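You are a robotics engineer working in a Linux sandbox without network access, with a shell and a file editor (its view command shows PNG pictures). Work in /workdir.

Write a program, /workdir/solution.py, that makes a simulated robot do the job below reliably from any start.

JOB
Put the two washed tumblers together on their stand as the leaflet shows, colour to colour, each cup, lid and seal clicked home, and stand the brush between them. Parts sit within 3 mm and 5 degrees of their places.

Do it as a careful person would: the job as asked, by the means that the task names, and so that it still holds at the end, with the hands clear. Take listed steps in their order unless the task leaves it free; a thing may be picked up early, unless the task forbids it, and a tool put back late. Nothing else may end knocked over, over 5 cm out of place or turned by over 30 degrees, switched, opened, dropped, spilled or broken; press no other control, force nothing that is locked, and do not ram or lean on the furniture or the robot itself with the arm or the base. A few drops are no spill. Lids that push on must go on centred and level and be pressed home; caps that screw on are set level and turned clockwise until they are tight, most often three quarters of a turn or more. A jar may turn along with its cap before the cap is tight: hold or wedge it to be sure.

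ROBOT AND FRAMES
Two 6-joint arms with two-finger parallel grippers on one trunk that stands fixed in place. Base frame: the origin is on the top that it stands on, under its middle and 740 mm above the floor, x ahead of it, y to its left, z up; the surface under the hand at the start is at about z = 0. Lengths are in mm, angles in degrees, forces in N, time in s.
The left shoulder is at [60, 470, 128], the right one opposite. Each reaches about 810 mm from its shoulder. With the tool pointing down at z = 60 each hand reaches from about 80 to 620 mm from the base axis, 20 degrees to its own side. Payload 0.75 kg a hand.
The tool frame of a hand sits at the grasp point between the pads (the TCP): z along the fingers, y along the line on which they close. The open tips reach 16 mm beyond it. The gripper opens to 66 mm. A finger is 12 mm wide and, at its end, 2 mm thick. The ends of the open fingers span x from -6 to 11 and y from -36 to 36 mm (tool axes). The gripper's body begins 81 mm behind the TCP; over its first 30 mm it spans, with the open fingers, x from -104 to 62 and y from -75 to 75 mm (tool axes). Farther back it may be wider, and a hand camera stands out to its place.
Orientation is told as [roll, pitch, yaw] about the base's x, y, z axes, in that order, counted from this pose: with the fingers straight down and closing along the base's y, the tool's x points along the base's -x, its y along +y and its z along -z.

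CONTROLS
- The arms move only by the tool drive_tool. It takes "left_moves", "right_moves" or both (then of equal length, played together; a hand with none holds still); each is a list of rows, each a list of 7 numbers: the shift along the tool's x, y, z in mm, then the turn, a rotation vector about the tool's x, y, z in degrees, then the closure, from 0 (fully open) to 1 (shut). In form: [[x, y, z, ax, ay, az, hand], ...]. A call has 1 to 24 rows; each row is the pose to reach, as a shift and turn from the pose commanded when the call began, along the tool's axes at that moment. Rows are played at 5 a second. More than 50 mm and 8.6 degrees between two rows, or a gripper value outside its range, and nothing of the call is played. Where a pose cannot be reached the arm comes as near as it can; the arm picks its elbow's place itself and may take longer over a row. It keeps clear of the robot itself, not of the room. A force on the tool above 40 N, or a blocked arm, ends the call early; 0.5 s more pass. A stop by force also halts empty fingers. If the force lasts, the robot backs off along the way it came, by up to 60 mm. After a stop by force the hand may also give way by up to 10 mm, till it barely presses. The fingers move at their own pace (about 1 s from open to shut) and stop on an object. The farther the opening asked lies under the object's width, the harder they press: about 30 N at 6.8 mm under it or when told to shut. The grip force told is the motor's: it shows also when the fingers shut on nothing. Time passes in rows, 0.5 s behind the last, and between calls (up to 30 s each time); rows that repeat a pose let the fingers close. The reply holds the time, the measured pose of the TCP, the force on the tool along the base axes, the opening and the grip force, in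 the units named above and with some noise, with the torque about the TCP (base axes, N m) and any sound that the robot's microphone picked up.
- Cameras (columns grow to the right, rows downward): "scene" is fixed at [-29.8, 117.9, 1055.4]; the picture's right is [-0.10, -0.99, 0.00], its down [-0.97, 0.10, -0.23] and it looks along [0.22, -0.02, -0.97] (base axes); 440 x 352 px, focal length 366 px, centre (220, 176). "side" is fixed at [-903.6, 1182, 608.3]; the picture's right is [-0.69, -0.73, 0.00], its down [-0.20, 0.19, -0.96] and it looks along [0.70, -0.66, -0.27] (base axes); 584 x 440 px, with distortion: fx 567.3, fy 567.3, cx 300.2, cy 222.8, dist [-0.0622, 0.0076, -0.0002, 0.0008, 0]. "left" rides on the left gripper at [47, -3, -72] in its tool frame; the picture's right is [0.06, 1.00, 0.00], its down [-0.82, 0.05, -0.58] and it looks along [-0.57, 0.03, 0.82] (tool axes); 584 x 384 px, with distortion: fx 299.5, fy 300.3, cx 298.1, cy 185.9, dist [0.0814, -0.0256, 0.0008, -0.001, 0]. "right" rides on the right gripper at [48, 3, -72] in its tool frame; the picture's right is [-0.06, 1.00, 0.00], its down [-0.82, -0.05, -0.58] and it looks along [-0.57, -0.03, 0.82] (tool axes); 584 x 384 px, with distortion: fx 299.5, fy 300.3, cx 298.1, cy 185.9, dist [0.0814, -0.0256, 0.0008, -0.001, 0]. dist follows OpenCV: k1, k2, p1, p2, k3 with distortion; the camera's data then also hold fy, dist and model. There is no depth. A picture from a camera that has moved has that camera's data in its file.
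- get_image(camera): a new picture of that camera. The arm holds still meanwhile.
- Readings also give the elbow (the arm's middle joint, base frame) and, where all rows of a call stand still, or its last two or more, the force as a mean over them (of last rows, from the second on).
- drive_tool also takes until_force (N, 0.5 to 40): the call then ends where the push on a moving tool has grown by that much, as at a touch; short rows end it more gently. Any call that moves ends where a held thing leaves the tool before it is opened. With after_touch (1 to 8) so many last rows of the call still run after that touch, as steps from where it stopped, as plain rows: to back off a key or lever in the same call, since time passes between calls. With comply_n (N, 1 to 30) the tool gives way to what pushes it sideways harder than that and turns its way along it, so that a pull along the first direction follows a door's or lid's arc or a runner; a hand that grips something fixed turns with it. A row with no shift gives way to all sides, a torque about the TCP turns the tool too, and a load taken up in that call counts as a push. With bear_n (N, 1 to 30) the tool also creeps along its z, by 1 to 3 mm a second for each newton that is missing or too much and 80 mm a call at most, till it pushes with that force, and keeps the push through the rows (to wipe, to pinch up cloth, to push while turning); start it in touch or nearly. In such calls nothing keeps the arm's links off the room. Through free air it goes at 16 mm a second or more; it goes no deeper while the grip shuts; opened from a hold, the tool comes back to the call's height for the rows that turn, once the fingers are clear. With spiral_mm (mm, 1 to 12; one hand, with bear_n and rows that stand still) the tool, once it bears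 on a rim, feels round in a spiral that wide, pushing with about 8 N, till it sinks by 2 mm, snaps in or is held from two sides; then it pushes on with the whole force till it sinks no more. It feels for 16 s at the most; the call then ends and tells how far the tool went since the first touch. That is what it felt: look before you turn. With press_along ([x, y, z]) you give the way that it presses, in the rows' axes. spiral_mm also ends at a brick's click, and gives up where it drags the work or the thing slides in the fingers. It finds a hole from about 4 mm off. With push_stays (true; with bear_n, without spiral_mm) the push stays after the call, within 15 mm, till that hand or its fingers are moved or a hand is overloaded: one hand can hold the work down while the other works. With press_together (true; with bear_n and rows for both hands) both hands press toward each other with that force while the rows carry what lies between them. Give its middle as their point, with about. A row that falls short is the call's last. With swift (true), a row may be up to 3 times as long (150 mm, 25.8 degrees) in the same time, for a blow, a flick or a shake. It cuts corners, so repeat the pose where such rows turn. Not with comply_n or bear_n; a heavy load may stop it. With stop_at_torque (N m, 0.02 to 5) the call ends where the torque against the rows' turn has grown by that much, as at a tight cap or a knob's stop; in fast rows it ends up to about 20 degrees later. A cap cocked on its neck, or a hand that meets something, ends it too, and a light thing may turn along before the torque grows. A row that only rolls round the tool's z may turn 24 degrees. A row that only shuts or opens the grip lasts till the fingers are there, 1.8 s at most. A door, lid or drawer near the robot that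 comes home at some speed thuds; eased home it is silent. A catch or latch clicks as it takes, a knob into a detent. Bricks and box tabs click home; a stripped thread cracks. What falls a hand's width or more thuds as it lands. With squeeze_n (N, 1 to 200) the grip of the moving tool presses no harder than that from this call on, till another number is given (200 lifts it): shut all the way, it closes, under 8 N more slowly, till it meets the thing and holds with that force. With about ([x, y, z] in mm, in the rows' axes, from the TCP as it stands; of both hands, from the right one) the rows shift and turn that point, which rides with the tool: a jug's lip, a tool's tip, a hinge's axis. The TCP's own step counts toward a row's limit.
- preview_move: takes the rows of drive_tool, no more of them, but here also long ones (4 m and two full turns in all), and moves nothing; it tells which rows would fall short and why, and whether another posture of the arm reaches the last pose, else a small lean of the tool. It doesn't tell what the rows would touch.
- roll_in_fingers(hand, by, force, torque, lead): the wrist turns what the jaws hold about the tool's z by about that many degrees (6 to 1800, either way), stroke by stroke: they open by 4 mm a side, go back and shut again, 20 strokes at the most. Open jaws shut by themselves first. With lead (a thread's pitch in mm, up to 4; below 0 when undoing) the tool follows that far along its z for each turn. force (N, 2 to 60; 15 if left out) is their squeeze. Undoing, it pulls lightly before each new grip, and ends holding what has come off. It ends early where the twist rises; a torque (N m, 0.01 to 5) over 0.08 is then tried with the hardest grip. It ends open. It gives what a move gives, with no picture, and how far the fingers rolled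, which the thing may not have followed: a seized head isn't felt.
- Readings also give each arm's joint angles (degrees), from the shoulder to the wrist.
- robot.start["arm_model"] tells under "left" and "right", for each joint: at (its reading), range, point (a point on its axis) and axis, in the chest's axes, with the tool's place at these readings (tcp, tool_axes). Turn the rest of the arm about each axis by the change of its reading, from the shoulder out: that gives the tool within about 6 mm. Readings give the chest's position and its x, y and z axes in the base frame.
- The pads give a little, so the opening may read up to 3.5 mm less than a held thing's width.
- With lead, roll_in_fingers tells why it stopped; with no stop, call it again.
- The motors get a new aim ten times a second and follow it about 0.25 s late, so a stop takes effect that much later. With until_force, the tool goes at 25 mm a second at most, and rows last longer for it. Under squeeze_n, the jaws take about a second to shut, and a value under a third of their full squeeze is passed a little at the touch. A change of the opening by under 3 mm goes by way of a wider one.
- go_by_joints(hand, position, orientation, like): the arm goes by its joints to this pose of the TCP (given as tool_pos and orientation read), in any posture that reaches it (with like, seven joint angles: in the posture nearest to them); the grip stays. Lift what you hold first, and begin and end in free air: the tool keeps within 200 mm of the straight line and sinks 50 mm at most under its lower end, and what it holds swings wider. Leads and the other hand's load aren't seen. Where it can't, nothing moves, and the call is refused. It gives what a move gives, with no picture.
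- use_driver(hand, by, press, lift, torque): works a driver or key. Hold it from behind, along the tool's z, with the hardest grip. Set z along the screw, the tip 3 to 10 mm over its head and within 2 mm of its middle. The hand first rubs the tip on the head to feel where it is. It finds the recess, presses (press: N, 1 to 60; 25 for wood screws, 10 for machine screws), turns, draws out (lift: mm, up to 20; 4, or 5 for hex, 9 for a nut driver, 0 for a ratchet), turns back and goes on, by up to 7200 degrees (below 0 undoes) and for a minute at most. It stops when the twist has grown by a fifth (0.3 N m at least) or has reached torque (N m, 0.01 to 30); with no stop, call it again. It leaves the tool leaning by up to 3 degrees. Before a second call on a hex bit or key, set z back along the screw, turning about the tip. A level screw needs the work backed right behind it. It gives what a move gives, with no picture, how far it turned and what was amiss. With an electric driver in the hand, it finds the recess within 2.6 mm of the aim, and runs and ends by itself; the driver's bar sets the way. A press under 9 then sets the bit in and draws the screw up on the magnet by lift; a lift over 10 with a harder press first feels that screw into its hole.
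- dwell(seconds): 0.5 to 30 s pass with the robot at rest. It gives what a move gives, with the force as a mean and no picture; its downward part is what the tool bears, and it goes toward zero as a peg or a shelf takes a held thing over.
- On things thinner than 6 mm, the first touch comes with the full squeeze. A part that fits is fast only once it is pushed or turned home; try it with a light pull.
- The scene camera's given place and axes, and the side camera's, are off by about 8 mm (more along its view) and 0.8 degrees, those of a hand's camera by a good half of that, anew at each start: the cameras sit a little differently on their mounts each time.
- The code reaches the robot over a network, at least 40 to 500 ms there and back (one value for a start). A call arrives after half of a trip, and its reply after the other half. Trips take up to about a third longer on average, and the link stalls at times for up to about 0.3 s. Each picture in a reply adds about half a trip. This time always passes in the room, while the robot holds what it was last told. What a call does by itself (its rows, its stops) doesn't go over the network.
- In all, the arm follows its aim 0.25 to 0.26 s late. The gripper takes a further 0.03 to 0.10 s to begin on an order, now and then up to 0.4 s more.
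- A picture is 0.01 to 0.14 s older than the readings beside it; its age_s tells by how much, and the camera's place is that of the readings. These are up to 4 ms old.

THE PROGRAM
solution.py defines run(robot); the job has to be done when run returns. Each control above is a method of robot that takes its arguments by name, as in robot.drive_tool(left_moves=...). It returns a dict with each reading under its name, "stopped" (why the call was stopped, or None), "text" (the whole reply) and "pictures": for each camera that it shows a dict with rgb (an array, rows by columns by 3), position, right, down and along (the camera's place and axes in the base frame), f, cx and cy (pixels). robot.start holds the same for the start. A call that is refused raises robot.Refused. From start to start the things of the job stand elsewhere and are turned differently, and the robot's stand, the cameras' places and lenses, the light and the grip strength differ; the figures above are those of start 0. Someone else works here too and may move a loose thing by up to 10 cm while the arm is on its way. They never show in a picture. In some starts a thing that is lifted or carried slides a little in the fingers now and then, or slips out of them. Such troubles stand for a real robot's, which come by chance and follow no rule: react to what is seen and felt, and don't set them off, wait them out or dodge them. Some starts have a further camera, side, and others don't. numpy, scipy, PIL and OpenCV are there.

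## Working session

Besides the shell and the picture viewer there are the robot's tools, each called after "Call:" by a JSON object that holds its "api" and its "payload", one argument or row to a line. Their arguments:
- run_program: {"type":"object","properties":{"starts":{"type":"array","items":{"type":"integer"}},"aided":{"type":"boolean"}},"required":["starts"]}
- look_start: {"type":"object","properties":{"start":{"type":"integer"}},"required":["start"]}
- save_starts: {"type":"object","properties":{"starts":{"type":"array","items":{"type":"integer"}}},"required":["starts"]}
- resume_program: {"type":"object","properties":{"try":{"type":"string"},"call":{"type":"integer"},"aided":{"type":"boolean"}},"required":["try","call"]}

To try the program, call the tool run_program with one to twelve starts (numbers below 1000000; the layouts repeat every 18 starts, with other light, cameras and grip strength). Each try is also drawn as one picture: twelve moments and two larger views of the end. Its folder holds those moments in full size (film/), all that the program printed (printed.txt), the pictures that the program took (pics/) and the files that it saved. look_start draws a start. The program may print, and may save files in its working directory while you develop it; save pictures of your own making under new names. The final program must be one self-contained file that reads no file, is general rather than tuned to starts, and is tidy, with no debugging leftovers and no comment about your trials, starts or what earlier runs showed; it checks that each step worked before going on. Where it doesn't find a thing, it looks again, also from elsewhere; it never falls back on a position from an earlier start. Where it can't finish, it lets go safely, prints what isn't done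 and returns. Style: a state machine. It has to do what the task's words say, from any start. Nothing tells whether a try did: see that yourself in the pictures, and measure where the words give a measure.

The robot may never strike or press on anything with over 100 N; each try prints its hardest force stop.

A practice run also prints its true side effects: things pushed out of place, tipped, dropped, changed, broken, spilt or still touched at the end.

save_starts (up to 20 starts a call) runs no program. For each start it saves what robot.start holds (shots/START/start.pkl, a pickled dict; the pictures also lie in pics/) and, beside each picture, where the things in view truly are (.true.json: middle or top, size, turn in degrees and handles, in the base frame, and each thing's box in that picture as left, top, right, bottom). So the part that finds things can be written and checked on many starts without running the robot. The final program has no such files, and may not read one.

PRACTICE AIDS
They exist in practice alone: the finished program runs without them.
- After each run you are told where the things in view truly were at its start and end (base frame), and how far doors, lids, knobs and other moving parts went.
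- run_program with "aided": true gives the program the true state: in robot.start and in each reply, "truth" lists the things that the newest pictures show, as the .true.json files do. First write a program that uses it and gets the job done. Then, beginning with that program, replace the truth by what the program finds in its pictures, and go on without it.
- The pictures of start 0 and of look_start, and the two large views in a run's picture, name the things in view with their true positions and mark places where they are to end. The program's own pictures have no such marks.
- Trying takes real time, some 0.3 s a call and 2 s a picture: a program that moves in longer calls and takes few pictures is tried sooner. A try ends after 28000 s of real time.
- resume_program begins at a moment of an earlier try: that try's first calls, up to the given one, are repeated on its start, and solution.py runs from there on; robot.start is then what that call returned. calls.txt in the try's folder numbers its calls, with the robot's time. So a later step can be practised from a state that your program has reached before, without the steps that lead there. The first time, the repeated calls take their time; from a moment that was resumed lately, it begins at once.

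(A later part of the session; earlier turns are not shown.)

```bash
cd /workdir; cat src/e_arm.py src/f_scene.py
```

```text
# -------------------------------------------------------------------- arms

class Trouble(Exception):
    """A step did not go as planned."""


class Stopped(Trouble):
    """The robot ended a move early."""


class Arm:
    """One arm: its readings, the estimate of its true pose, and its motion."""
    OPEN = 66.
    # reading minus command after a joint has last moved down or up its scale, in degrees
    LAG = np.array([[.2, .5, .9, .25, .35, .2], [-.2, .1, 0., -.25, -.25, -.2]])
    GIVE = np.array([.2, .125, .15, .6, .5, 1.])        # degrees per N m

    def __init__(self, robot, side, belief):
        self.robot, self.side = robot, side
        self.closure, self.held, self.heard = 0., None, ''
        self.learned = np.zeros((2, 6))
        self.read(robot.start)
        self.aim, self.aim_known = self.q - self.lag(self.q).mean(0), False
        data = robot.start['pictures'][side]
        self.lens, self.mount = Lens(data), inverse(forward(side, self.q)) @ camera_pose(data)
        self.flange = Flange(belief, side, self.q)
        self.camera = Node(belief, self.flange, self.mount, (3.2, 3.2, 5.5, .5, .5, .5))
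        self.fingers = Thing(belief, 'fingers', '', finger_shape(self.OPEN))
        self.fingers.put(self.flange, self.flange.frame(), (.8, .3, .8, .3, .3, .3), self.flange.frame())

    def read(self, reply):
        def told(name):
            return reply[f'{self.side}_{name}']
        rotation = Rotation.from_euler('xyz', told('orientation'), degrees=True).as_matrix() @ FINGERS_DOWN
        self.q = np.delete(told('joint angles'), 2)
        self.q = self.sharpened(pose(told('tool_pos'), rotation))
        self.width, self.force = told('grip_width'), np.array(told('contact_force'))

    def sharpened(self, tool):
        """The joint readings, made to agree with the more finely told tool pose."""
        near, twists = forward(self.side, self.q, True)
        weight = np.r_[[.4] * 3, np.ones(3), [.2] * 6]
        rows = np.vstack([adjoint(inverse(near)) @ twists, np.eye(6)]) * weight[:, None]
        wanted = np.r_[pose_step(inverse(near) @ tool), np.zeros(6)] * weight
        return self.q + np.linalg.lstsq(rows, wanted, rcond=None)[0]

    def frame(self, q=None):
        """Where the fingers truly are at these readings."""
        return self.flange.frame(self.q if q is None else q) @ self.fingers.local

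    def solve(self, frame):
        """The readings at which the fingers truly are at the frame, or None."""
        q = self.flange.readings_for(frame @ inverse(self.fingers.local))
        return q if joint_margin(q) > 0 else None

    def camera_at(self, frame):
        return frame @ inverse(self.fingers.local) @ self.camera.local

    def blocks(self, frame, width=None):
        return [apply(frame, block) for block in hand_blocks(self.width if width is None else width)]

    def lag(self, q):
        lag = self.LAG + self.learned
        lag[0, 1] += 1.4 * joint_load(self.side, q)[1]
        return lag

    def send(self, aims, **options):
        """Plays joint commands as rows."""
        for first in range(0, len(aims), 24):
            some, base = aims[first:first + 24], inverse(forward(self.side, self.aim))
            rows = [[*pose_step(base @ forward(self.side, aim)).tolist(), self.closure] for aim in some]
            reply = self.robot.drive_tool(**{self.side + '_moves': rows}, **options)
            self.read(reply)
            self.aim, self.heard = some[-1], self.heard + reply['text']
            if reply['stopped'] or 'out of reach' in reply['text']:
                self.aim, self.aim_known = self.q, False
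                raise Stopped(reply['stopped'] or 'out of reach')

    def anchor(self):
        """In free air: makes the robot's commanded pose known again."""
        if not self.aim_known:
            self.aim = self.q - self.lag(self.q).mean(0)
            tool = forward(self.side, self.aim)
            angles = Rotation.from_matrix(tool[:3, :3] @ FINGERS_DOWN).as_euler('xyz', degrees=True)
            self.read(self.robot.go_by_joints(hand=self.side, position=tool[:3, 3].tolist(), orientation=angles.tolist(),
                                              like=np.insert(self.q, 2, 0).tolist()))
            self.aim_known = True

    def rows_along(self, aims, pace, ease):
        """Spaces commands along a chain of joint commands: fast in the middle, slow at the ends."""
        steps = [pose_step(inverse(forward(self.side, a)) @ forward(self.side, b)) for a, b in zip(aims, aims[1:])]
        travelled = np.cumsum([0] + [max(np.linalg.norm(s[:3]), 5.8 * np.linalg.norm(s[3:]), 1e-3) for s in steps])
        marks = [0.]
        while marks[-1] < travelled[-1]:
            marks.append(marks[-1] + min(ease, pace, max(12., .6 * (travelled[-1] - marks[-1]))))
            ease *= 2.2
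        marks = travelled[-1] * (1 - np.array(marks[-2::-1]) / marks[-1])
        return list(np.array([np.interp(marks, travelled, joint) for joint in np.transpose(aims)]).T)

    def move(self, *legs, pace=42., ease=8., learn=True):
        """Goes along chains of joint readings, leading each joint by the lag of the way it turns."""
        start, q, aim, rows = self.q, self.q, self.aim, []
        way = np.full(6, -1)
        for leg in legs:
            aims = [aim]
            for goal in leg:
                pieces = int(np.abs(goal - q).max() / 3) + 1
                turning = np.abs(goal - q) > .04
                way = np.where(turning, goal > q, way)
                for share in np.arange(1, pieces + 1) / pieces:
                    between = q + (goal - q) * share
                    aim = np.where(turning, between - self.lag(between)[way, range(6)], aim)
                    aims.append(aim)
                q = np.where(turning, goal, q)
            rows += self.rows_along(aims, pace, ease)
        self.send(rows)
        for joint in np.flatnonzero((np.abs(self.q - start) > .1) & (way >= 0) & learn):
            self.learned[way[joint], joint] += .6 * np.clip(self.q[joint] - q[joint], -.6, .6)

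    def straight(self, goal, start=None):
        """Joint readings along the straight line to the goal, or None if some are out of reach."""
        start = self.frame() if start is None else start
        step = pose_step(inverse(start) @ goal)
        pieces = int(max(np.linalg.norm(step[:3]), 4 * np.linalg.norm(step[3:])) / 15) + 1
        chain = [self.solve(start @ step_pose(step * i / pieces)) for i in range(1, pieces + 1)]
        return None if any(q is None for q in chain) else chain

    def glide(self, goal, pace=20., ease=3., learn=True):
        chain = self.straight(goal)
        if chain is None:
            raise Trouble(f'the {self.side} hand cannot reach its goal')
        self.move(chain, pace=pace, ease=ease, learn=learn)

    def settle(self, goal, point, tolerance):
        """Glides to the goal until a point that rides on the fingers is close enough to its own."""
        for _ in range(4):
            self.glide(goal)
            if (np.abs(apply(self.frame(), point) - apply(goal, point)) < tolerance).all():
                break

    def pushing(self, point, force):
        """What to add to the joint commands so that the soft joints bear with a force at a point."""
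        twists = adjoint(pose(-point)) @ forward(self.side, self.q + self.flange.offsets(self.q), True)[1]
        return self.GIVE * np.degrees(force @ twists[:3]) / 1000

    def set_fingers(self, width, squeeze=200.):
        self.closure = float(np.clip(1 - width / self.OPEN, 0, 1))
        self.send([self.aim] * 2, squeeze_n=squeeze)


# ------------------------------------------------------------------- scene

RODS = ('straw', 'brush')
LYING = turn(1, 90)
ROD_HEIGHT = 18.
FOUND, KEPT = .62, .5               # scores that a new and a tracked thing must reach
ON_TABLE = np.array([1, 1, .3, .1, .1, 1])


def clusters(points, radius, most):
    """Middles of the densest groups of table points."""
    middles = []
    while len(points) > 5 and len(middles) < most:
        near = np.linalg.norm(points[:, None] - points, axis=2) < radius
        group = near[near.sum(1).argmax()]
        middles.append(points[group].mean(0))
        points = points[np.linalg.norm(points - middles[-1], axis=1) > radius]
    return middles


def streaks(points, most):
    """Both ends of the longest thin streaks among table points."""
    found = []
    while len(points) > 15 and len(found) < most:
        angles = np.radians(np.arange(0, 180, 2))
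        across = points[:, :2] @ [-np.sin(angles), np.cos(angles)]
        gap = np.abs(across[::len(points) // 40 + 1, None] - across)
        near = (gap < 5) & (np.linalg.norm(points[::len(points) // 40 + 1, None] - points, axis=2) < 180)[..., None]
        merit = near.sum(1) - ((gap > 8) & (gap < 16)).sum(1)
        seed, angle = np.unravel_index(merit.argmax(), merit.shape)
        streak, points = points[near[seed, :, angle]], points[~near[seed, :, angle]]
        direction = np.linalg.svd(streak - streak.mean(0), full_matrices=False)[2][0]
        ends = np.percentile((streak - streak.mean(0)) @ direction, [1, 99])
        if np.ptp(ends) > 70:
            found.append(streak.mean(0) + ends[:, None] * direction)
    return found


class Leaflet:
    """The leaflet stands facing the robot like a tent; it is lighter than what lies before and beside it."""
    BACK, HALF, HEIGHT = 96., 210., 265.
    PLACES = np.mgrid[280:680:6, -280:281:12, :1].reshape(3, -1).T
    YAWS = range(-12, 13, 3)

    def __init__(self):
        self.merit, self.frame = np.zeros((len(self.YAWS), len(self.PLACES))), None

    def weigh(self, picture, view):
        foot = [[(4, y, 12), (-12, y, 0)] for y in range(-195, 196, 30)]
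        sides = [[(z * self.BACK / self.HEIGHT, side * (self.HALF - inset), z) for inset in (10, -14)]
                 for side in (1, -1) for z in (25, 60, 95)]
        maps = np.array([np.log(cv2.GaussianBlur(picture.light, (0, 0), 1)), view.mask == 0])
        for merit, yaw in zip(self.merit, self.YAWS):
            pairs = np.array(foot + sides) @ turn(2, yaw).T + self.PLACES[:, None, None]
            pixels = picture.lens.project(apply(inverse(view.camera), pairs))
            light, shown = (picture.lens.lookup(maps, layer, pixels) for layer in (0, 1))
            merit += (np.clip(light[..., 0] - light[..., 1] - .1, -.3, .3) * shown.min(2)).sum(1)
        if self.merit.max() > 1.5:
            yaw, place = np.nonzero(self.merit > .95 * self.merit.max())
            self.frame = pose(self.PLACES[place].mean(0), turn(2, np.array(self.YAWS)[yaw].mean()))

    def face(self):
        corners = np.array([(-12, self.HALF + 12, 0), (self.BACK, self.HALF + 12, self.HEIGHT)])
        return apply(self.frame, np.vstack([corners, corners * [1, -1, 1]]))

    def distance(self, points):
        x, y, z = apply(inverse(self.frame), points).T
        before = (z * self.BACK - x * self.HEIGHT) / np.hypot(self.BACK, self.HEIGHT)
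        return np.max([before - 5, np.abs(y) - self.HALF - 12, z - self.HEIGHT], 0)


class Scene:
    """Finds the things in the hands' pictures and keeps track of them."""

    def __init__(self, robot):
        self.robot, self.belief = robot, Belief()
        self.arms = {side: Arm(robot, side, self.belief) for side in SHOULDER}
        self.stand = Thing(self.belief, 'stand', '', stand_shape())
        self.leaflet = Leaflet()
        self.parts = {(kind, colour): Thing(self.belief, kind, colour, Shape(turned(kind, colour)))
                      for kind in ('boot', 'cup', 'lid', 'seal', 'straw', 'brush')
                      for colour in (('',) if kind == 'brush' else COLOURS)}
        self.things = [self.stand, *self.parts.values()]

    def present(self):
        return [thing for thing in self.things if thing.known and not thing.missed]

    def other(self, arm):
        return self.arms['left' if arm.side == 'right' else 'right']

    def view(self, arm, frame=None, other_frame=None):
        frame = arm.frame(arm.flange.q) if frame is None else frame
        other = self.other(arm)
        blocks = arm.blocks(frame)[:4] + other.blocks(other.frame() if other_frame is None else other_frame)
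        return View(arm.lens, arm.camera_at(frame), blocks, self.present())

    def look(self, arm, data=None, surveying=False):
        """Takes a picture and updates all from it. Returns the fits of the things that it confirms."""
        data = data or self.robot.get_image(camera=arm.side)['pictures'][arm.side]
        picture = Picture(data)
        arm.flange.moved_to(arm.sharpened(camera_pose(data) @ inverse(arm.mount)))
        self.other(arm).flange.moved_to(self.other(arm).q)
        if arm.width > arm.OPEN - .3:
            self.calibrate(arm, picture)
        eye = arm.camera.frame()[:3, 3]
        fits = {}
        for thing in sorted((t for t in self.things if t.known),
                            key=lambda t: (t is not self.stand, np.linalg.norm(t.middle() - eye))):
            fits[thing] = self.track(arm, picture, thing)
        fits.update(self.discover(arm, picture, [self.stand]))
        if surveying:
            self.leaflet.weigh(picture, self.view(arm))
        fits.update(self.discover(arm, picture, self.parts.values()))
        return {thing: fit for thing, fit in fits.items() if fit}

    def fit(self, arm, picture, view, thing, frame, extra=0.):
        jacobian = adjoint(inverse(frame)) @ (thing.jacobian() - arm.camera.jacobian())
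        return Fit(picture, view, thing, frame, jacobian @ self.belief.cov @ jacobian.T + extra), jacobian

    def calibrate(self, arm, picture):
        """The open fingers tell where the camera sits on the hand."""
        view = View(arm.lens, arm.camera.frame(), [], [])
        fit, jacobian = self.fit(arm, picture, view, arm.fingers, arm.fingers.frame())
        if fit.solve().score > KEPT:
            self.belief.update(jacobian, fit)

    def track(self, arm, picture, thing):
        view = self.view(arm)
        fit, jacobian = self.fit(arm, picture, view, thing, thing.frame())
        size = fit.scale * min(thing.shape.radius, 30)
        if not fit.usable or fit.shown < .2 or size < 2.2:
            return None
        fit.solve()
        if fit.score < .7:
            shaken = thing.spread(self.freedom(thing))
            second = self.fit(arm, picture, view, thing, thing.frame(), shaken)[0].solve()
            if second.score > max(fit.score + .15, FOUND) and second.shown > .35:
                thing.loosen(shaken)
                fit = second
        if fit.score > KEPT:
            self.belief.update(jacobian, fit)
            thing.missed = False
            return fit
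        if fit.shown > .5 and fit.scale > .75 and (fit.score < .3 or fit.paint < .4) and thing.parent is None:
            thing.missed = True
        return None

    @staticmethod
    def freedom(thing):
        """How far a thing may have shifted unnoticed."""
        if thing.parent is None:
            return ON_TABLE * [8, 8, 1, 1, 1, 5]
        return (4, 1, 4, 3, 8, 3) if thing.parent.kind == 'fingers' else (2, 2, 3, 3, 3, 0)

    def discover(self, arm, picture, things):
        """Searches the picture for those of the things whose place is not known."""
        wanted = [thing for thing in things if not thing.known or thing.missed]
        if not wanted:
            return {}
        view = self.view(arm)
        explained = view.mask.copy()
        for thing, frame in view.placed:
            for piece in thing.shape.pieces:
                arm.lens.cover(explained, apply(inverse(view.camera) @ frame, piece.hull), 3)
        if self.leaflet.frame is not None:
            arm.lens.cover(explained, apply(inverse(view.camera), self.leaflet.face()), 3)
        candidates = []
        for thing in wanted:
            fits = []
            for frame in self.guesses(picture, view, thing, explained):
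                fit = self.guess(arm, picture, view, thing, frame, 1.)
                if fit.usable and fit.shown > .3:
                    fits.append((fit.search(.3), fit))
            for _, fit in sorted(fits, key=lambda x: -x[0])[:3]:
                candidates.append(max(fit.refine(), self.guess(arm, picture, view, thing, fit.result(), .3).solve(),
                                      key=lambda f: f.score))
        found = {}
        for fit in sorted(candidates, key=lambda f: -f.score):
            thing, frame = fit.thing, fit.result()
            enough = {'stand': .4, 'straw': .85, 'brush': .85}.get(thing.kind, .6)
            if fit.score > FOUND and fit.shown > enough and thing not in found and self.room_for(thing, frame):
                thing.put(None, self.levelled(thing, frame, view.camera[:3, 3]), ON_TABLE * [25, 25, 1, 1, 1, 8])
                found[thing] = self.track(arm, picture, thing)
                thing.missed = not found[thing]
        return found

    def guess(self, arm, picture, view, thing, frame, freedom):
        """A fit that starts from a rough place on the table."""
        carry = adjoint(inverse(frame))
        camera = carry @ arm.camera.jacobian()
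        free = carry @ adjoint(pose(apply(frame, thing.shape.middle))) * ON_TABLE * [12, 12, 1, 1, 1, 5] * freedom
        return Fit(picture, view, thing, frame, camera @ self.belief.cov @ camera.T + free @ free.T)

    def room_for(self, thing, frame):
        middle = apply(frame, thing.shape.middle)
        return thing is self.stand or all(
            np.linalg.norm((other.middle() - middle)[:2]) > 20 for other in self.present() if other is not thing)

    @staticmethod
    def levelled(thing, frame, eye):
        """The pose standing or lying flat on the table that looks most like this one from the eye."""
        lying = thing.kind in RODS
        rotation = turn(2, bearing(frame[:3, 2])) @ LYING if lying else turn(2, bearing(frame[:3, 0]))
        sight = apply(frame, thing.shape.middle) - eye
        middle = eye + sight * ((ROD_HEIGHT if lying else thing.shape.middle[2]) - eye[2]) / sight[2]
        return pose(middle - rotation @ thing.shape.middle, rotation)

    def guesses(self, picture, view, thing, explained):
        def painted(paint, height):
            rows, columns = np.nonzero((picture.paints[PAINTS.index(paint)] > .6) & (explained == 0))
            if len(rows) < 20:
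                return np.zeros((0, 3))
            rays = picture.lens.rays(np.c_[columns, rows][::len(rows) // 3000 + 1]) @ view.camera[:3, :3].T
            rays = rays[unit(rays)[:, 2] < -.3]
            points = view.camera[:3, 3] + rays * (height - view.camera[2, 3]) / rays[:, 2:]
            points = points[(np.abs(points[:, :2] - [330, 0]) < [400, 720]).all(1)]
            return points[::len(points) // 600 + 1]

        if thing.kind == 'stand':
            return [pose(at - turn(2, yaw) @ RING_AT[colour] - 8 * UP, turn(2, yaw)) for colour in COLOURS
                    for at in clusters(painted(colour[0], BOARD_TOP + 8), 55, 4) for yaw in range(0, 360, 15)
                    if self.wood_beside(picture, view, at, turn(2, yaw) @ RING_AT[colour])]
        if thing.kind == 'straw':
            return [pose(ends.mean(0) - unit(ends[1] - ends[0]) * thing.shape.height / 2,
                         turn(2, bearing(ends[1] - ends[0])) @ LYING)
                    for ends in streaks(painted(thing.colour[0], ROD_HEIGHT), 2)]
        if thing.kind == 'brush':
            return [pose((a + b) / 2 - unit(b - a) * 58, turn(2, bearing(b - a)) @ LYING)
                    for ends in streaks(painted('l', ROD_HEIGHT), 4) for a, b in (ends, ends[::-1])]
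        return [pose(at * [1, 1, 0]) for at in
                clusters(painted(thing.colour[0], thing.shape.middle[2]), 1.3 * thing.shape.reach, 5)]

    @staticmethod
    def wood_beside(picture, view, ring, offset):
        points = ring - (offset * np.array([[0], [.8], [1], [1.2], [2]]) * [1, 1, 0])
        pixels = picture.lens.project(apply(inverse(view.camera), points))
        return picture.lens.lookup(picture.paints, PAINTS.index('w'), pixels).mean() > .5
```

```bash
cd /workdir; cat src/g_plan.py src/h_job.py
```

```text
# ---------------------------------------------------------------- planning

@dataclass
class Handling:
    """How a kind of part is taken and where it goes."""
    support: str        # the kind that it goes into
    seat: float         # its height on that support
    entry: float        # how deep it goes in
    tips: float         # height of the fingertips on the part
    width: float        # its width there
    opening: float
    press: float        # force that brings it home
    clicks: bool


HANDLING = {
    'boot': Handling('stand', 0., 12.4, 16., 59., 66., 6., False),
    'cup': Handling('boot', 4.3, 25.7, 86., 58., 66., 30., True),
    'lid': Handling('cup', 96.35, 8.65, 10., 59., 66., 30., True),
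    'seal': Handling('lid', 14.05, 7.85, 9.8, 27., 46., 25., True),
    'straw': Handling('seal', -106.4, 125.4, 150., 8., 28., 0., False),
    'brush': Handling('stand', 0., 45.8, 152., 9., 28., 0., False),
}
PAD = np.array([3.4, 0, 11])        # where the fingers bear on a part, in their frame
HOVER = 22.                         # gap over a part or a seat at which the hand looks once more
FIXED = [(0, 0, 45, 1000)] + [(*at[:2], 85, 170) for at in SHOULDER.values()]       # mast and arm bases
WALL = 720.


def grip_frame(part, heading, lean):
    """The fingers' frame in the part's own frame."""
    drop = 4.8 * np.cos(np.radians(lean)) + 5 * abs(np.sin(np.radians(lean)))
    return pose(UP * (HANDLING[part.kind].tips + drop), leaning(heading, lean)) @ pose(-PAD)


def upright(frame):
    return frame[2, 2] > .7


def awkwardness(q):
    return np.inf if q is None else 40 / (joint_margin(q) + 2) + abs(q[3]) / 40 + abs(q[5]) / 60


@dataclass
class Plan:
    cost: float
    arm: Arm
    lean: float
    pick_heading: float
    end_over: bool          # a straw is taken by its other end
    place_heading: float
    spot: np.ndarray = None     # where the part is set down for the other arm, if it is


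class Room:
    """The things as upright cylinders, for keeping a hand and its load clear of them."""

    def __init__(self, scene, without=(), other=None):
        rows = list(FIXED)
        for thing in scene.things:
            if not thing.known or thing in without or any(thing is arm.held for arm in scene.arms.values()):
                continue
            frame, shape = thing.frame(), thing.shape
            if thing.kind == 'stand':
                rows += [(*apply(frame, (x, 0, 0))[:2], 48, BOARD_TOP + 12.4) for x in (-56, 0, 56)]
                rows.append((*apply(frame, TUBE_AT)[:2], 10.2, shape.height))
            elif frame[2, 2] > .98:
                rows.append((*thing.middle()[:2], shape.radius + 2 * (thing.parent is None), frame[2, 3] + shape.height))
            else:
                axis = apply(frame, np.outer(np.linspace(0, shape.height, int(shape.height / 20) + 2), UP))
                rows += [(x, y, max(shape.radius, 15), z + shape.radius) for x, y, z in axis]
        self.cylinders, self.leaflet = np.array(rows, float), scene.leaflet
        self.capsules = [] if other is None else self.arm_capsules(*other)

    @staticmethod
    def arm_capsules(arm, q):
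        frame, elbow = arm.frame(q), elbow_at(arm.side, q)
        wrist = apply(frame, (0, 0, -200))
        hand = [((0, 0, -200), (0, 0, -20), 50), ((0, -50, -85), (0, 50, -85), 45), ((40, 0, -90), (-80, 0, -105), 42)]
        return [(SHOULDER[arm.side], elbow, 55), (elbow, wrist, 55)] + [(*apply(frame, (a, b)), r) for a, b, r in hand]

    def distance(self, points):
        middle = points.mean(0)
        reach = np.linalg.norm(points - middle, axis=1).max() + 50
        x, y, radius, top = self.cylinders[np.hypot(*(self.cylinders[:, :2] - middle[:2]).T) - self.cylinders[:, 2] < reach].T
        beside, above = np.hypot(points[:, :1] - x, points[:, 1:2] - y) - radius, points[:, 2:] - top
        gaps = np.where((beside > 0) & (above > 0), np.hypot(beside, above), np.maximum(beside, above))
        gaps = [gaps.min(1, initial=200), points[:, 2], WALL - points[:, 0]]
        if self.leaflet.frame is not None:
            gaps.append(self.leaflet.distance(points))
        for a, b, radius in self.capsules:
            along = np.clip((points - a) @ (b - a) / ((b - a) @ (b - a)), 0, 1)
            gaps.append(np.linalg.norm(points - a - along[:, None] * (b - a), axis=1) - radius - 15)
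        return np.min(gaps, 0)

    def gaps(self, arm, q, width, load=None):
        """Spare room of the arm at readings q: of the fingertips and load, and of all the rest."""
        frame = arm.frame(q)
        points, berth = hand_points(round(width))
        forearm = np.linspace(apply(frame, (0, 0, -200)), elbow_at(arm.side, q), 7)
        load = np.zeros((0, 3)) if load is None else load
        berth = np.r_[berth, np.zeros(len(load)), np.full(7, 45)]
        spare = self.distance(np.vstack([apply(frame, np.vstack([points, load])), forearm])) - berth
        return spare[berth < 2].min(), spare[berth >= 2].min()


class Planner:
    def __init__(self, scene):
        self.scene = scene

    def support(self, part):
        kind = HANDLING[part.kind].support
        return self.scene.stand if kind == 'stand' else self.scene.parts[kind, part.colour]

    def seat(self, part):
        """Where the part belongs."""
        at = {'boot': RING_AT.get(part.colour), 'brush': TUBE_AT}.get(part.kind, UP * HANDLING[part.kind].seat)
        frame = self.support(part).frame()
        if part.kind == 'straw':
            return pose(apply(frame, UP * 10) + at - UP * 10)
        return pose(apply(frame, at))

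    @staticmethod
    def pick_frame(part, heading, lean, end_over):
        frame = part.frame()
        if upright(frame):
            return pose(frame[:3, 3]) @ grip_frame(part, heading, lean)
        along = frame[:3, 2] * (-1 if end_over else 1)
        lying = pose(part.middle() - along * part.shape.height / 2, turn(2, bearing(along)) @ LYING)
        hand = lying @ grip_frame(part, heading, lean)
        return raised(hand, max(0, 1.5 - apply(hand, hand_blocks(0)[0][:4])[:, 2].min()))

    @staticmethod
    def cheapest(room, arm, options, rise, width):
        """Of (key, hand frame) options, the handiest that has room there and on the way up: its cost and key."""
        ranked = []
        for key, frame in options:
            low = arm.solve(raised(frame, -3))
            high = None if low is None else arm.solve(raised(frame, rise))
            if high is not None:
                ranked.append(((awkwardness(low) + awkwardness(high)) / 2, key, frame, high))
        best = np.inf, None
        for cost, key, frame, high in sorted(ranked, key=lambda option: option[0]):
            if cost >= best[0]:
                break
            tips, body = room.gaps(arm, arm.solve(frame), width)
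            if tips > -1 and body > 0 and min(room.gaps(arm, high, width)) > 3:
                best = min(best, (cost + 30 / (min(body, 25) + 3) - 1, key))
        return best

    def best_pick(self, room, arm, part, lean):
        if upright(part.frame()):
            keys = [(heading, False) for heading in range(-180, 180, 15)]
        else:
            keys = [(0 if lean > 0 else 180, end_over) for end_over in {False, part.kind == 'straw'}]
        options = [(key, self.pick_frame(part, key[0], lean, key[1])) for key in keys]
        return self.cheapest(room, arm, options, self.pick_rise(part), HANDLING[part.kind].opening)

    @staticmethod
    def pick_rise(part):
        return HOVER + (part.shape.height - HANDLING[part.kind].tips if upright(part.frame()) else 12)

    def best_place(self, room, arm, part, lean, seat, entry):
        options = [(heading, seat @ grip_frame(part, heading, lean)) for heading in range(-180, 180, 15)]
        return self.cheapest(room, arm, options, entry + HOVER, HANDLING[part.kind].opening)

    @staticmethod
    def leans(part):
        """The leans to hold a part at, with their costs."""
        if part.kind in RODS:
            return [(lean, (lean < 0) + abs(abs(lean) - 55) / 25) for lean in (-90, -70, -55, -40, 40, 55, 70, 80, 90, 100)]
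        return [(lean, (lean / 18) ** 2) for lean in (-20, -10, 0, 10, 20, 28, 35, 42)]

    def plan(self, part):
        """The best way to get the part to its seat: at once, or by way of a spot that both arms reach."""
        room, seat = Room(self.scene, [part]), self.seat(part)
        picks, places, plans = {}, {}, []
        for arm in self.scene.arms.values():
            for lean, cost in self.leans(part):
                picks[arm, lean] = pick = self.best_pick(room, arm, part, lean)
                places[arm, lean] = place = self.best_place(room, arm, part, lean, seat, HANDLING[part.kind].entry)
                if pick[1] is not None and place[1] is not None:
                    plans.append(Plan(cost + pick[0] + place[0], arm, lean, *pick[1], place[1]))
        if min((plan.cost for plan in plans), default=np.inf) > 18 and part.kind not in RODS:
            plans += self.relays(room, part, picks, places)
        if not plans:
            raise Trouble(f'no hand can take the {part.name} to its place')
        return min(plans, key=lambda plan: plan.cost)

    def relays(self, room, part, picks, places):
        def handiest(costs, arm):
            return min((cost + costs[arm, lean][0], lean) for lean, cost in self.leans(part))

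        spots = np.mgrid[140:421:20, -260:261:20, 3:4].reshape(3, -1).T
        bare = Room(self.scene, [part])
        bare.cylinders[:, 3] = 1000
        free = np.minimum(bare.distance(spots + UP * 60) - part.shape.radius, 30)
        plans = []
        for giver in self.scene.arms.values():
            taker = self.scene.other(giver)
            (pick_cost, lean), (place_cost, taker_lean) = handiest(picks, giver), handiest(places, taker)
            if np.isfinite(pick_cost + place_cost):
                far = np.max([np.linalg.norm(spots - at, axis=1) for at in SHOULDER.values()], 0)
                for spot in [spots[i] * [1, 1, 0] for i in np.argsort(far - 4 * free) if free[i] > 15][:12]:
                    taken = self.best_place(room, taker, part, taker_lean, pose(spot), 15)[0]
                    for given_lean, cost in self.leans(part):
                        pick = picks[giver, given_lean]
                        if np.isfinite(taken + pick[0]) and lean <= given_lean <= lean + 20:
                            given, heading = self.best_place(room, giver, part, given_lean, pose(spot), 15)
                            if heading is not None:
                                total = 4 + cost + pick[0] + place_cost + (given + taken) / 2
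                                plans.append(Plan(total, giver, given_lean, *pick[1], heading, spot))
                    if len(plans) > 4:
                        break
        return plans

    def watch_post(self, arm, target, watched, busy=()):
        """Readings from which the arm sees the (thing, frame) pairs best, out of the way of the other's busy poses."""
        scene, other = self.scene, self.scene.other(arm)
        rooms = [Room(scene, other=(other, q)) for q in (other.q, *busy)]
        ranked = [(np.linalg.norm(arm.camera.frame()[:3, 3] - target) / 100 - .5, arm.q)]
        for swing in (0, -20, 20, -40, 40):
            heading = bearing(target - SHOULDER[arm.side]) + swing
            for distance in (230, 290, 360, 440):
                for slope, aside in ((20, 30), (32, 28), (45, 20), (60, 17)):
                    eye = target - turn(2, heading) @ turn(1, slope) @ [distance, 0, 0]
                    q = arm.solve(pose(eye, leaning(heading, 90 - slope - aside)) @ pose(-arm.camera.local[:3, 3]))
                    if q is not None:
                        ranked.append((distance / 100 + awkwardness(q) / 10 + abs(slope - 32) / 60, q))
        best = np.inf, None
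        for cost, q in sorted(ranked, key=lambda option: option[0]):
            if cost >= best[0]:
                break
            if min(min(room.gaps(arm, q, arm.width)) for room in rooms) > 30:
                view = scene.view(arm, arm.frame(q), other.frame(busy[-1]) if busy else None)
                cost += 5 * (1 - np.mean([view.edges(thing, frame)[2] for thing, frame in watched]))
                best = min(best, (cost, q), key=lambda option: option[0])
        return best[1]

    def route(self, arm, goal):
        """Legs of joint readings that take the arm and its load clear of everything to the goal."""
        room = Room(self.scene, other=(self.scene.other(arm), self.scene.other(arm).q))
        load = None
        if arm.held:
            shape = arm.held.shape
            axis = np.outer(np.linspace(0, shape.height, 14), UP)
            load = apply(arm.held.local, np.vstack([shape.hull, axis]))
        loose = [thing.shape.height for thing in self.scene.things if thing.parent is None and thing.kind not in RODS]
        floor = 0 if arm.held else max(loose) + 20

        def spare(q):
            return np.array([min(room.gaps(arm, q, arm.width, load)), arm.frame(q)[2, 3] - 16])

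        def exits(q):
            frame = arm.frame(q)
            inward = unit((SHOULDER[arm.side] - frame[:3, 3]) * [1, 1, 0])
            found = [arm.solve(pose(UP * up + inward * back) @ frame)
                     for up, back in ((35, 0), (70, 0), (70, 40), (110, 0), (110, 80), (160, 0), (160, 120), (230, 160))]
            return [q] + [x for x in found if x is not None]

        def length(a, b):
            return np.abs((a - b) * [8, 8, 6, 3, 3, 2]).max()

        ends = [(arm.frame(q)[:3, 3], spare(q)) for q in (arm.q, goal)]

        def clear(a, b):
            for share in sorted(np.linspace(0, 1, int(length(a, b) / 18) + 2), key=lambda s: abs(s - .5)):
                q = a + (b - a) * share
                at = arm.frame(q)[:3, 3]
                needed = np.min([[22, floor]] + [had - 4 + np.hypot(*(at - end)[:2]) * np.array([.25, .8])
                                                 for end, had in ends], 0)
                if (spare(q) < needed).any():
                    return False
            return True

        outs, ins = ([x for x in exits(q) if clear(q, x)] for q in (arm.q, goal))
        for a, b in sorted(((a, b) for a in outs for b in ins),
                           key=lambda ab: length(arm.q, ab[0]) + length(*ab) + length(ab[1], goal)):
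            if clear(a, b):
                return [[q] for before, q in zip((arm.q, a, b), (a, b, goal)) if q is not before]
        raise Trouble(f'no clear way for the {arm.side} hand')


# ----------------------------------------------------------------- the job

SURVEY = ((0, 270), (28, 270), (52, 290), (72, 280))        # degrees toward the middle, mm from the shoulder
TRIES = 7


def lookout(arm, swing, distance, height=250., lean=-8.):
    heading = swing * -np.sign(SHOULDER[arm.side][1])
    return arm.solve(pose(SHOULDER[arm.side] * [1, 1, 0] + turn(2, heading) @ [distance, 0, height], leaning(heading, lean)))


class Job:
    """The state machine. Each state does one step and returns the next state."""

    def __init__(self, robot):
        self.robot, self.scene = robot, Scene(robot)
        self.planner = Planner(self.scene)
        self.todo = list(self.scene.parts.values())
        self.tries = dict.fromkeys(self.todo, 0)
        self.part = self.plan = self.arm = self.watcher = None

    def run(self):
        state = self.survey
        while state:
            try:
                state = state()
            except (Trouble, self.robot.Refused) as trouble:
                print(f'{self.part.name if self.part else "survey"}: {trouble}')
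                state = self.recover

    # -- helpers

    def travel(self, arm, goal):
        if goal is None:
            raise Trouble(f'the {arm.side} hand cannot reach its goal')
        arm.anchor()
        if np.abs(goal - arm.q).max() > .05:
            arm.move(*self.planner.route(arm, goal))

    @property
    def handling(self):
        return HANDLING[self.part.kind]

    def pick_frame(self):
        return self.planner.pick_frame(self.part, self.plan.pick_heading, self.plan.lean, self.plan.end_over)

    def destination(self):
        """Where the part is to go, and how deep it enters there."""
        if self.plan.spot is not None:
            return pose(self.plan.spot), 0.
        return self.planner.seat(self.part), self.handling.entry

    def place_frame(self, height):
        """The fingers' frame that holds the part upright at a height over its destination."""
        seat = self.destination()[0]
        rotation = leaning(self.plan.place_heading, self.plan.lean)
        axis = rotation @ self.part.local[:3, 2]
        rotation = Rotation.from_rotvec(unit(np.cross(axis, UP)) * angle_between(axis, UP), degrees=True).as_matrix() @ rotation
        return pose(seat[:3, 3] + UP * height, rotation) @ pose(-self.part.local[:3, 3])

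    def height(self):
        return self.arm.frame()[2] @ self.part.local[:, 3] - self.destination()[0][2, 3]

    def look_both(self):
        return {**self.scene.look(self.arm), **self.scene.look(self.watcher)}

    def pad(self):
        return self.arm.frame() @ pose(PAD)

    # -- states

    def survey(self):
        for arm in self.scene.arms.values():
            self.scene.look(arm, self.robot.start['pictures'][arm.side], surveying=True)
        for arm in self.scene.arms.values():
            for swing, distance in SURVEY[::-1]:
                self.travel(arm, lookout(arm, swing, distance))
                self.scene.look(arm, surveying=True)
        return self.choose

    def choose(self):
        if not self.todo:
            return self.finish
        self.part = self.todo[0]
        self.tries[self.part] += 1
        if self.tries[self.part] > TRIES:
            return self.finish
        present = self.scene.present()
        return self.prepare if self.part in present and self.scene.stand in present else self.search

    def search(self):
        for arm in self.scene.arms.values():
            for swing, distance in SURVEY:
                self.travel(arm, lookout(arm, swing, distance))
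                self.scene.look(arm)
            self.travel(arm, lookout(arm, *SURVEY[0]))
        return self.choose

    def prepare(self):
        """Plans the move, and posts the other hand's camera where it sees the part go in."""
        self.plan = self.planner.plan(self.part)
        self.arm, self.watcher = self.plan.arm, self.scene.other(self.plan.arm)
        seat, entry = self.destination()
        placed = seat @ grip_frame(self.part, self.plan.place_heading, self.plan.lean)
        busy = [self.arm.solve(frame) for frame in (self.pick_frame(), placed, raised(placed, entry + 5))]
        watched = [(self.part, raised(seat, entry + 5))]
        if self.plan.spot is None:
            watched.append((self.planner.support(self.part), self.planner.support(self.part).frame()))
        post = self.planner.watch_post(self.watcher, seat[:3, 3] + UP * entry, watched, busy)
        self.travel(self.watcher, lookout(self.watcher, *SURVEY[0]) if post is None else post)
        if self.watcher.closure:
            self.watcher.set_fingers(Arm.OPEN)
        return self.approach

    def approach(self):
        arm, part = self.arm, self.part
        if abs(arm.width - self.handling.opening) > 2:
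            arm.set_fingers(self.handling.opening)
        expected = part.middle()
        self.travel(arm, arm.solve(raised(self.pick_frame(), self.planner.pick_rise(part))))
        if part not in self.scene.look(arm):
            part.missed = True
            raise Trouble('it is not where it was')
        return self.grasp if np.linalg.norm(part.middle() - expected) < 12 else self.choose

    def grasp(self):
        arm, part, goal = self.arm, self.part, self.pick_frame()
        rise = self.planner.pick_rise(part)
        arm.settle(raised(goal, rise - HOVER + 6), PAD, (1.2, 1.2, 3))
        arm.settle(goal, PAD, (2, 2, 1.3))
        arm.set_fingers(0)
        if not -5 < arm.width - self.handling.width < 2:
            arm.set_fingers(self.handling.opening)
            arm.glide(raised(goal, rise))
            raise Trouble('the fingers did not close on it')
        frame = part.frame()
        if self.plan.end_over:
            frame = frame @ pose(UP * part.shape.height, turn(1, 180))
        off_centre = (inverse(arm.frame()) @ frame @ [0, 0, self.handling.tips, 1])[1]
        frame = pose(-off_centre * arm.frame()[:3, 1]) @ frame
        arm.flange.moved_to(arm.q)
        part.put(arm.fingers, frame, (2, .6, 2, 1.5, 3, 1.5), self.pad())
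        arm.held = part
        arm.glide(raised(goal, rise), ease=6)
        return self.carry

    def carry(self):
        self.travel(self.arm, self.arm.solve(self.place_frame(self.destination()[1] + HOVER - 6)))
        return self.aim

    def aim(self):
        """Measures the part in the fingers and its seat, and brings the one just over the other."""
        self.part.loosen(self.part.spread((1.5, .3, 1.5, .7, 2, .7)))
        if self.part not in self.look_both():
            raise Trouble('it does not show in the fingers')
        entry = self.destination()[1]
        self.arm.glide(self.place_frame(entry + 9))
        if self.part.kind in RODS:
            self.scene.look(self.watcher)
        self.arm.settle(self.place_frame(entry + 4), self.part.local[:3, 3], (.8, .8, 2.5))
        return self.insert

    def insert(self):
        arm, entry = self.arm, self.destination()[1]
        arm.heard = ''
        for depth in (3, 8, 14, 22, 35, 60, 95, 200):
            height = max(entry - depth, 0)
            arm.glide(self.place_frame(height), pace=10, learn=False)
            if self.height() > max(height + 4, 7):
                arm.glide(self.place_frame(entry + HOVER - 6))
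                raise Trouble('it does not go in')
            if height == 0:
                break
        self.bear(self.handling.press if self.plan.spot is None else 4)
        return self.release

    def bear(self, force):
        arm = self.arm
        rest, point = arm.aim, apply(arm.frame(), PAD)
        for push in np.arange(force, 0, -6)[::-1]:
            arm.send([rest + arm.pushing(point, -UP * push)])
        arm.send([arm.q - arm.lag(arm.q).mean(0)])

    def release(self):
        arm, part = self.arm, self.part
        arm.flange.moved_to(arm.q)
        frame = part.frame()
        arm.held = None
        arm.set_fingers(self.handling.opening)
        seat = self.destination()[0]
        if self.plan.spot is None:
            part.put(self.planner.support(part), raised(seat, np.clip(frame[2, 3] - seat[2, 3], 0, 4)), (1, 1, 2, 1.5, 1.5, 0))
            self.scene.stand.loosen(self.scene.stand.spread((1, 1, 0, 0, 0, .5)))
        else:
            part.put(None, seat, ON_TABLE * [3, 3, 1, 1, 1, 0])
        arm.glide(raised(arm.frame(), part.shape.height - self.handling.tips + HOVER), ease=6)
        return self.check

    def check(self):
        self.look_both()
        if self.plan.spot is None:
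            self.todo.remove(self.part)
        return self.choose

    def recover(self):
        if self.part and self.tries[self.part] < TRIES and self.arm and self.arm.held:
            self.tries[self.part] += 1
            return self.aim
        return self.choose if self.part and not (self.arm and self.arm.held) else None

    def finish(self):
        for arm in self.scene.arms.values():
            self.travel(arm, lookout(arm, *SURVEY[0]))
        print('Not done: ' + ', '.join(part.name for part in self.todo) if self.todo else 'All parts are in place.')


def run(robot):
    Job(robot).run()
```

```bash
cd /workdir; cat dev/load.py dev/mock.py dev/t_start.py dev/mont.py; ls runs; ls shots/0 shots/0/pics
```

```text
"""exec the src files in one namespace, plus debugging helpers"""
import glob,pickle,json,sys,time,os
for _f in sorted(glob.glob('/workdir/src/*.py')): exec(compile(open(_f).read(),_f,'exec'))
np.set_printoptions(precision=2,suppress=True,linewidth=170)
TRUTH={'stand':'tumbler stand','leaflet':'leaflet','brush':'straw brush'}
for c in COLOURS:
    for k,n in dict(boot='silicone boot',cup='tumbler',lid='tumbler lid',seal='straw seal',straw='straw').items(): TRUTH[f'{c} {k}']=f'{c} {n}'
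class Fake:
    def __init__(s,start): s.start=start
def overlay(scene,arm,data,fits,scale=1,label=''):
    im=cv2.resize(data['rgb'][::-1,::-1,::-1],None,fx=scale,fy=scale,interpolation=cv2.INTER_CUBIC).copy(); view=scene.view(arm); W=arm.lens.size-1
    cs,_=cv2.findContours(view.mask[::-1,::-1].copy(),cv2.RETR_LIST,cv2.CHAIN_APPROX_SIMPLE); cv2.drawContours(im,[(c*scale).astype(np.int32) for c in cs],-1,(90,90,0),1)
    for t in scene.things:
        if not t.known: continue
        pts,_,sh=view.edges(t,t.frame())
        if not len(pts): continue
        u=(W-arm.lens.project(apply(inverse(view.camera)@t.frame(),pts))+.5)*scale-.5; f=fits.get(t); col=(255,0,255) if f else (0,0,255) if t.missed else (0,255,255)
        for p in u: cv2.circle(im,tuple(np.round(p*16).astype(int).tolist()),8,col,-1,cv2.LINE_AA,4)
        cv2.putText(im,t.kind[:3]+(f' {f.edge*100:.0f}/{f.paint*100:.0f}/{f.shown*100:.0f}' if f else ''),tuple(np.clip(u.min(0)-[0,3],[0,10],None).astype(int).tolist()),0,.38,(0,255,0),1,cv2.LINE_AA)
    if scene.leaflet.frame is not None:
        f=apply(inverse(view.camera),scene.leaflet.face()[[0,1,3,2]])
        for a,b in zip(f,np.roll(f,1,0)):
            P=np.linspace(a,b,40); P=P[P[:,2]>30]
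            for p in (W-arm.lens.project(P))*scale: cv2.circle(im,tuple(np.clip(p,-99,9999).astype(int).tolist()),1,(255,255,0),-1)
    cv2.putText(im,label,(4,im.shape[0]-5),0,.45,(0,255,255),1,cv2.LINE_AA)
    return im
def sheet(ims,cols,out='/tmp/m.png'):
    ims=ims+[ims[0]*0]*(-len(ims)%cols); cv2.imwrite(out,np.vstack([np.hstack(ims[i:i+cols]) for i in range(0,len(ims),cols)]))
def errors(scene,truth):
    out={}
    for t in scene.things:
        if t.known and TRUTH[t.name] in truth:
            c=truth[TRUTH[t.name]]['centre']; m=apply(t.frame(),[96,0,133]) if t.kind=='leaflet' else t.middle()
            out[t.name+('?' if t.missed else '')]=np.round(m-c,1).tolist()
    if scene.leaflet.frame is not None and 'leaflet' in truth: out['leaflet']=np.round(apply(scene.leaflet.frame,[96,0,133])-truth['leaflet']['centre']).tolist()
    return out
def verbose():
    old=Fit.refine
    def f(s):
        old(s); print('     fit',s.thing.name,np.round(apply(s.result(),s.thing.shape.middle)),'yaw',round(bearing(s.result()[:3,2 if s.thing.kind in RODS else 0])),'e/p/shown %.2f %.2f %.2f'%(s.edge,s.paint,s.shown),'step',s.step); return s
    Fit.refine=f
if os.environ.get('V'): verbose()
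"""kinematic mock robot with perfect perception: tests planning on the 18 layouts"""
exec(open('/workdir/dev/load.py').read())
class Refused(Exception): pass
class Mock:
    Refused=Refused
    def __init__(s,start):
        s.start=start; s.cmd={h:forward(h,np.delete(start[h+'_joint angles'],2)) for h in SHOULDER}; s.w={h:66. for h in SHOULDER}; s.t=0; s.calls=0; s.pics=0
    def reply(s):
        o=dict(stopped=None,text='click',clock=s.t); s.calls+=1
        for h,T in s.cmd.items():
            q=backward(h,T); assert q is not None,'unreachable'
            o.update({h+'_tool_pos':T[:3,3].tolist(),h+'_orientation':Rotation.from_matrix(T[:3,:3]@FINGERS_DOWN).as_euler('xyz',degrees=True).tolist(),h+'_joint angles':np.insert(q,2,0).tolist(),h+'_grip_width':s.w[h],h+'_contact_force':[0,0,0]})
        return o
    def drive_tool(s,left_moves=None,right_moves=None,**k):
        for h,rows in(('left',left_moves),('right',right_moves)):
            if rows:
                P=[np.eye(4)]+[step_pose(np.array(r[:6])) for r in rows]
                for a,b in zip(P,P[1:]):
                    d=pose_step(inverse(a)@b); assert np.linalg.norm(d[:3])<=50 and np.linalg.norm(d[3:])<=8.6,d
                s.cmd[h]=s.cmd[h]@P[-1]; s.w[h]=66*(1-rows[-1][6]); s.t+=.2*len(rows)+.7
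                if rows[-1][6]==1: s.w[h]=s.job.handling.width-1
        return s.reply()
    def go_by_joints(s,hand,position,orientation,like=None):
        s.cmd[hand]=pose(position,Rotation.from_euler('xyz',orientation,degrees=True).as_matrix()@FINGERS_DOWN); s.t+=1; return s.reply()
def setup(i,jit=0):
    s=pickle.load(open(f'/workdir/shots/{i}/start.pkl','rb')); T={t['name']:t for t in json.load(open(f'/workdir/shots/{i}/pics/000_right.true.json'))['things']}
    m=Mock(s); job=m.job=Job(m); sc=job.scene
    for t in sc.things:
        d=T[TRUTH[t.name]]; c=np.array(d['centre'])
        if t.kind in RODS: R=turn(2,d['yaw']+90)@LYING; f=pose(c-R@t.shape.middle,R)
        else: f=pose(c*[1,1,0],turn(2,d['yaw']))
        t.put(None,f,[0]*6)
    d=T['leaflet']; R=turn(2,d['yaw']+90); sc.leaflet.frame=pose(np.array(d['centre'])*[1,1,0]-R@[96,0,0],R)
    def look(arm,data=None,surveying=False):
        m.pics+=1; arm.flange.moved_to(arm.q); return {t:True for t in sc.present()}
    sc.look=look
    return m,job
if __name__=='__main__':
    Arm.lag=lambda s,q:np.zeros((2,6)); Arm.GIVE=Arm.GIVE*0
    for i in map(int,sys.argv[1:]):
        m,job=setup(i); t0=time.time(); out=[]; old=job.planner.plan; ow=job.planner.watch_post
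        def plan(part):
            p=old(part); out.append(f'{part.colour[:1]}{part.kind[:2]}:{p.arm.side[0].upper()}{p.lean}({p.cost:.0f})'+('>' if p.spot is not None else '')); return p
        def wp(*a):
            q=ow(*a)
            if q is None: out.append('NOPOST')
            return q
        job.planner.plan=plan; job.planner.watch_post=wp; job.run(); print(i,' '.join(out),f'| sim {m.t:.0f}s calls {m.calls} pics {m.pics} cpu {time.time()-t0:.0f}',flush=True)
exec(open('/workdir/dev/load.py').read())
ims=[]
for i in map(int,sys.argv[1:]):
    s=pickle.load(open(f'/workdir/shots/{i}/start.pkl','rb')); sc=Scene(Fake(s)); truth={t['name']:t for t in json.load(open(f'/workdir/shots/{i}/pics/000_right.true.json'))['things']}
    for side in('right','left'):
        t0=time.time(); a=sc.arms[side]; fits=sc.look(a,s['pictures'][side]); ims.append(overlay(sc,a,s['pictures'][side],fits,1,f'{i} {side}'))
        print(i,side,round(time.time()-t0,1),'mount',pose_step(inverse(a.mount)@a.camera.local))
    print('  ',errors(sc,truth))
sheet(ims,3)
import sys
from PIL import Image, ImageDraw
def mont(files,out,cols=3,scale=1.0,rot=True,crop=None):
    ims=[]
    for f in files:
        im=Image.open(f).convert('RGB')
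        if rot and ('right' in f.split('/')[-1] or 'left' in f.split('/')[-1]): im=im.rotate(180)
        if crop: im=im.crop(crop)
        im=im.resize((int(im.width*scale),int(im.height*scale)),Image.BICUBIC)
        ImageDraw.Draw(im).text((3,3),f.split('/')[-1],fill=(255,255,0))
        ims.append(im)
    w=max(i.width for i in ims);h=max(i.height for i in ims)
    W=Image.new('RGB',(w*cols,h*((len(ims)+cols-1)//cols)))
    for j,im in enumerate(ims): W.paste(im,((j%cols)*w,(j//cols)*h))
    W.save(out)
if __name__=='__main__':
    import argparse
    a=argparse.ArgumentParser(); a.add_argument('f',nargs='+'); a.add_argument('-o',default='/tmp/m.png'); a.add_argument('-c',type=int,default=3); a.add_argument('-s',type=float,default=1); a.add_argument('--crop',type=int,nargs=4); a.add_argument('--norot',action='store_true')
    a=a.parse_args(); mont(a.f,a.o,a.c,a.s,not a.norot,a.crop)
002_start3
003_start0
004_start0
005_start3
006_start3
007_start3
008_start3
009_start0
009_start5
shots/0:
pics
start.pkl

shots/0/pics:
000_left.json
000_left.png
000_left.true.json
000_right.json
000_right.png
000_right.true.json
000_scene.json
000_scene.png
000_scene.true.json
000_side.json
000_side.png
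000_side.true.json
```

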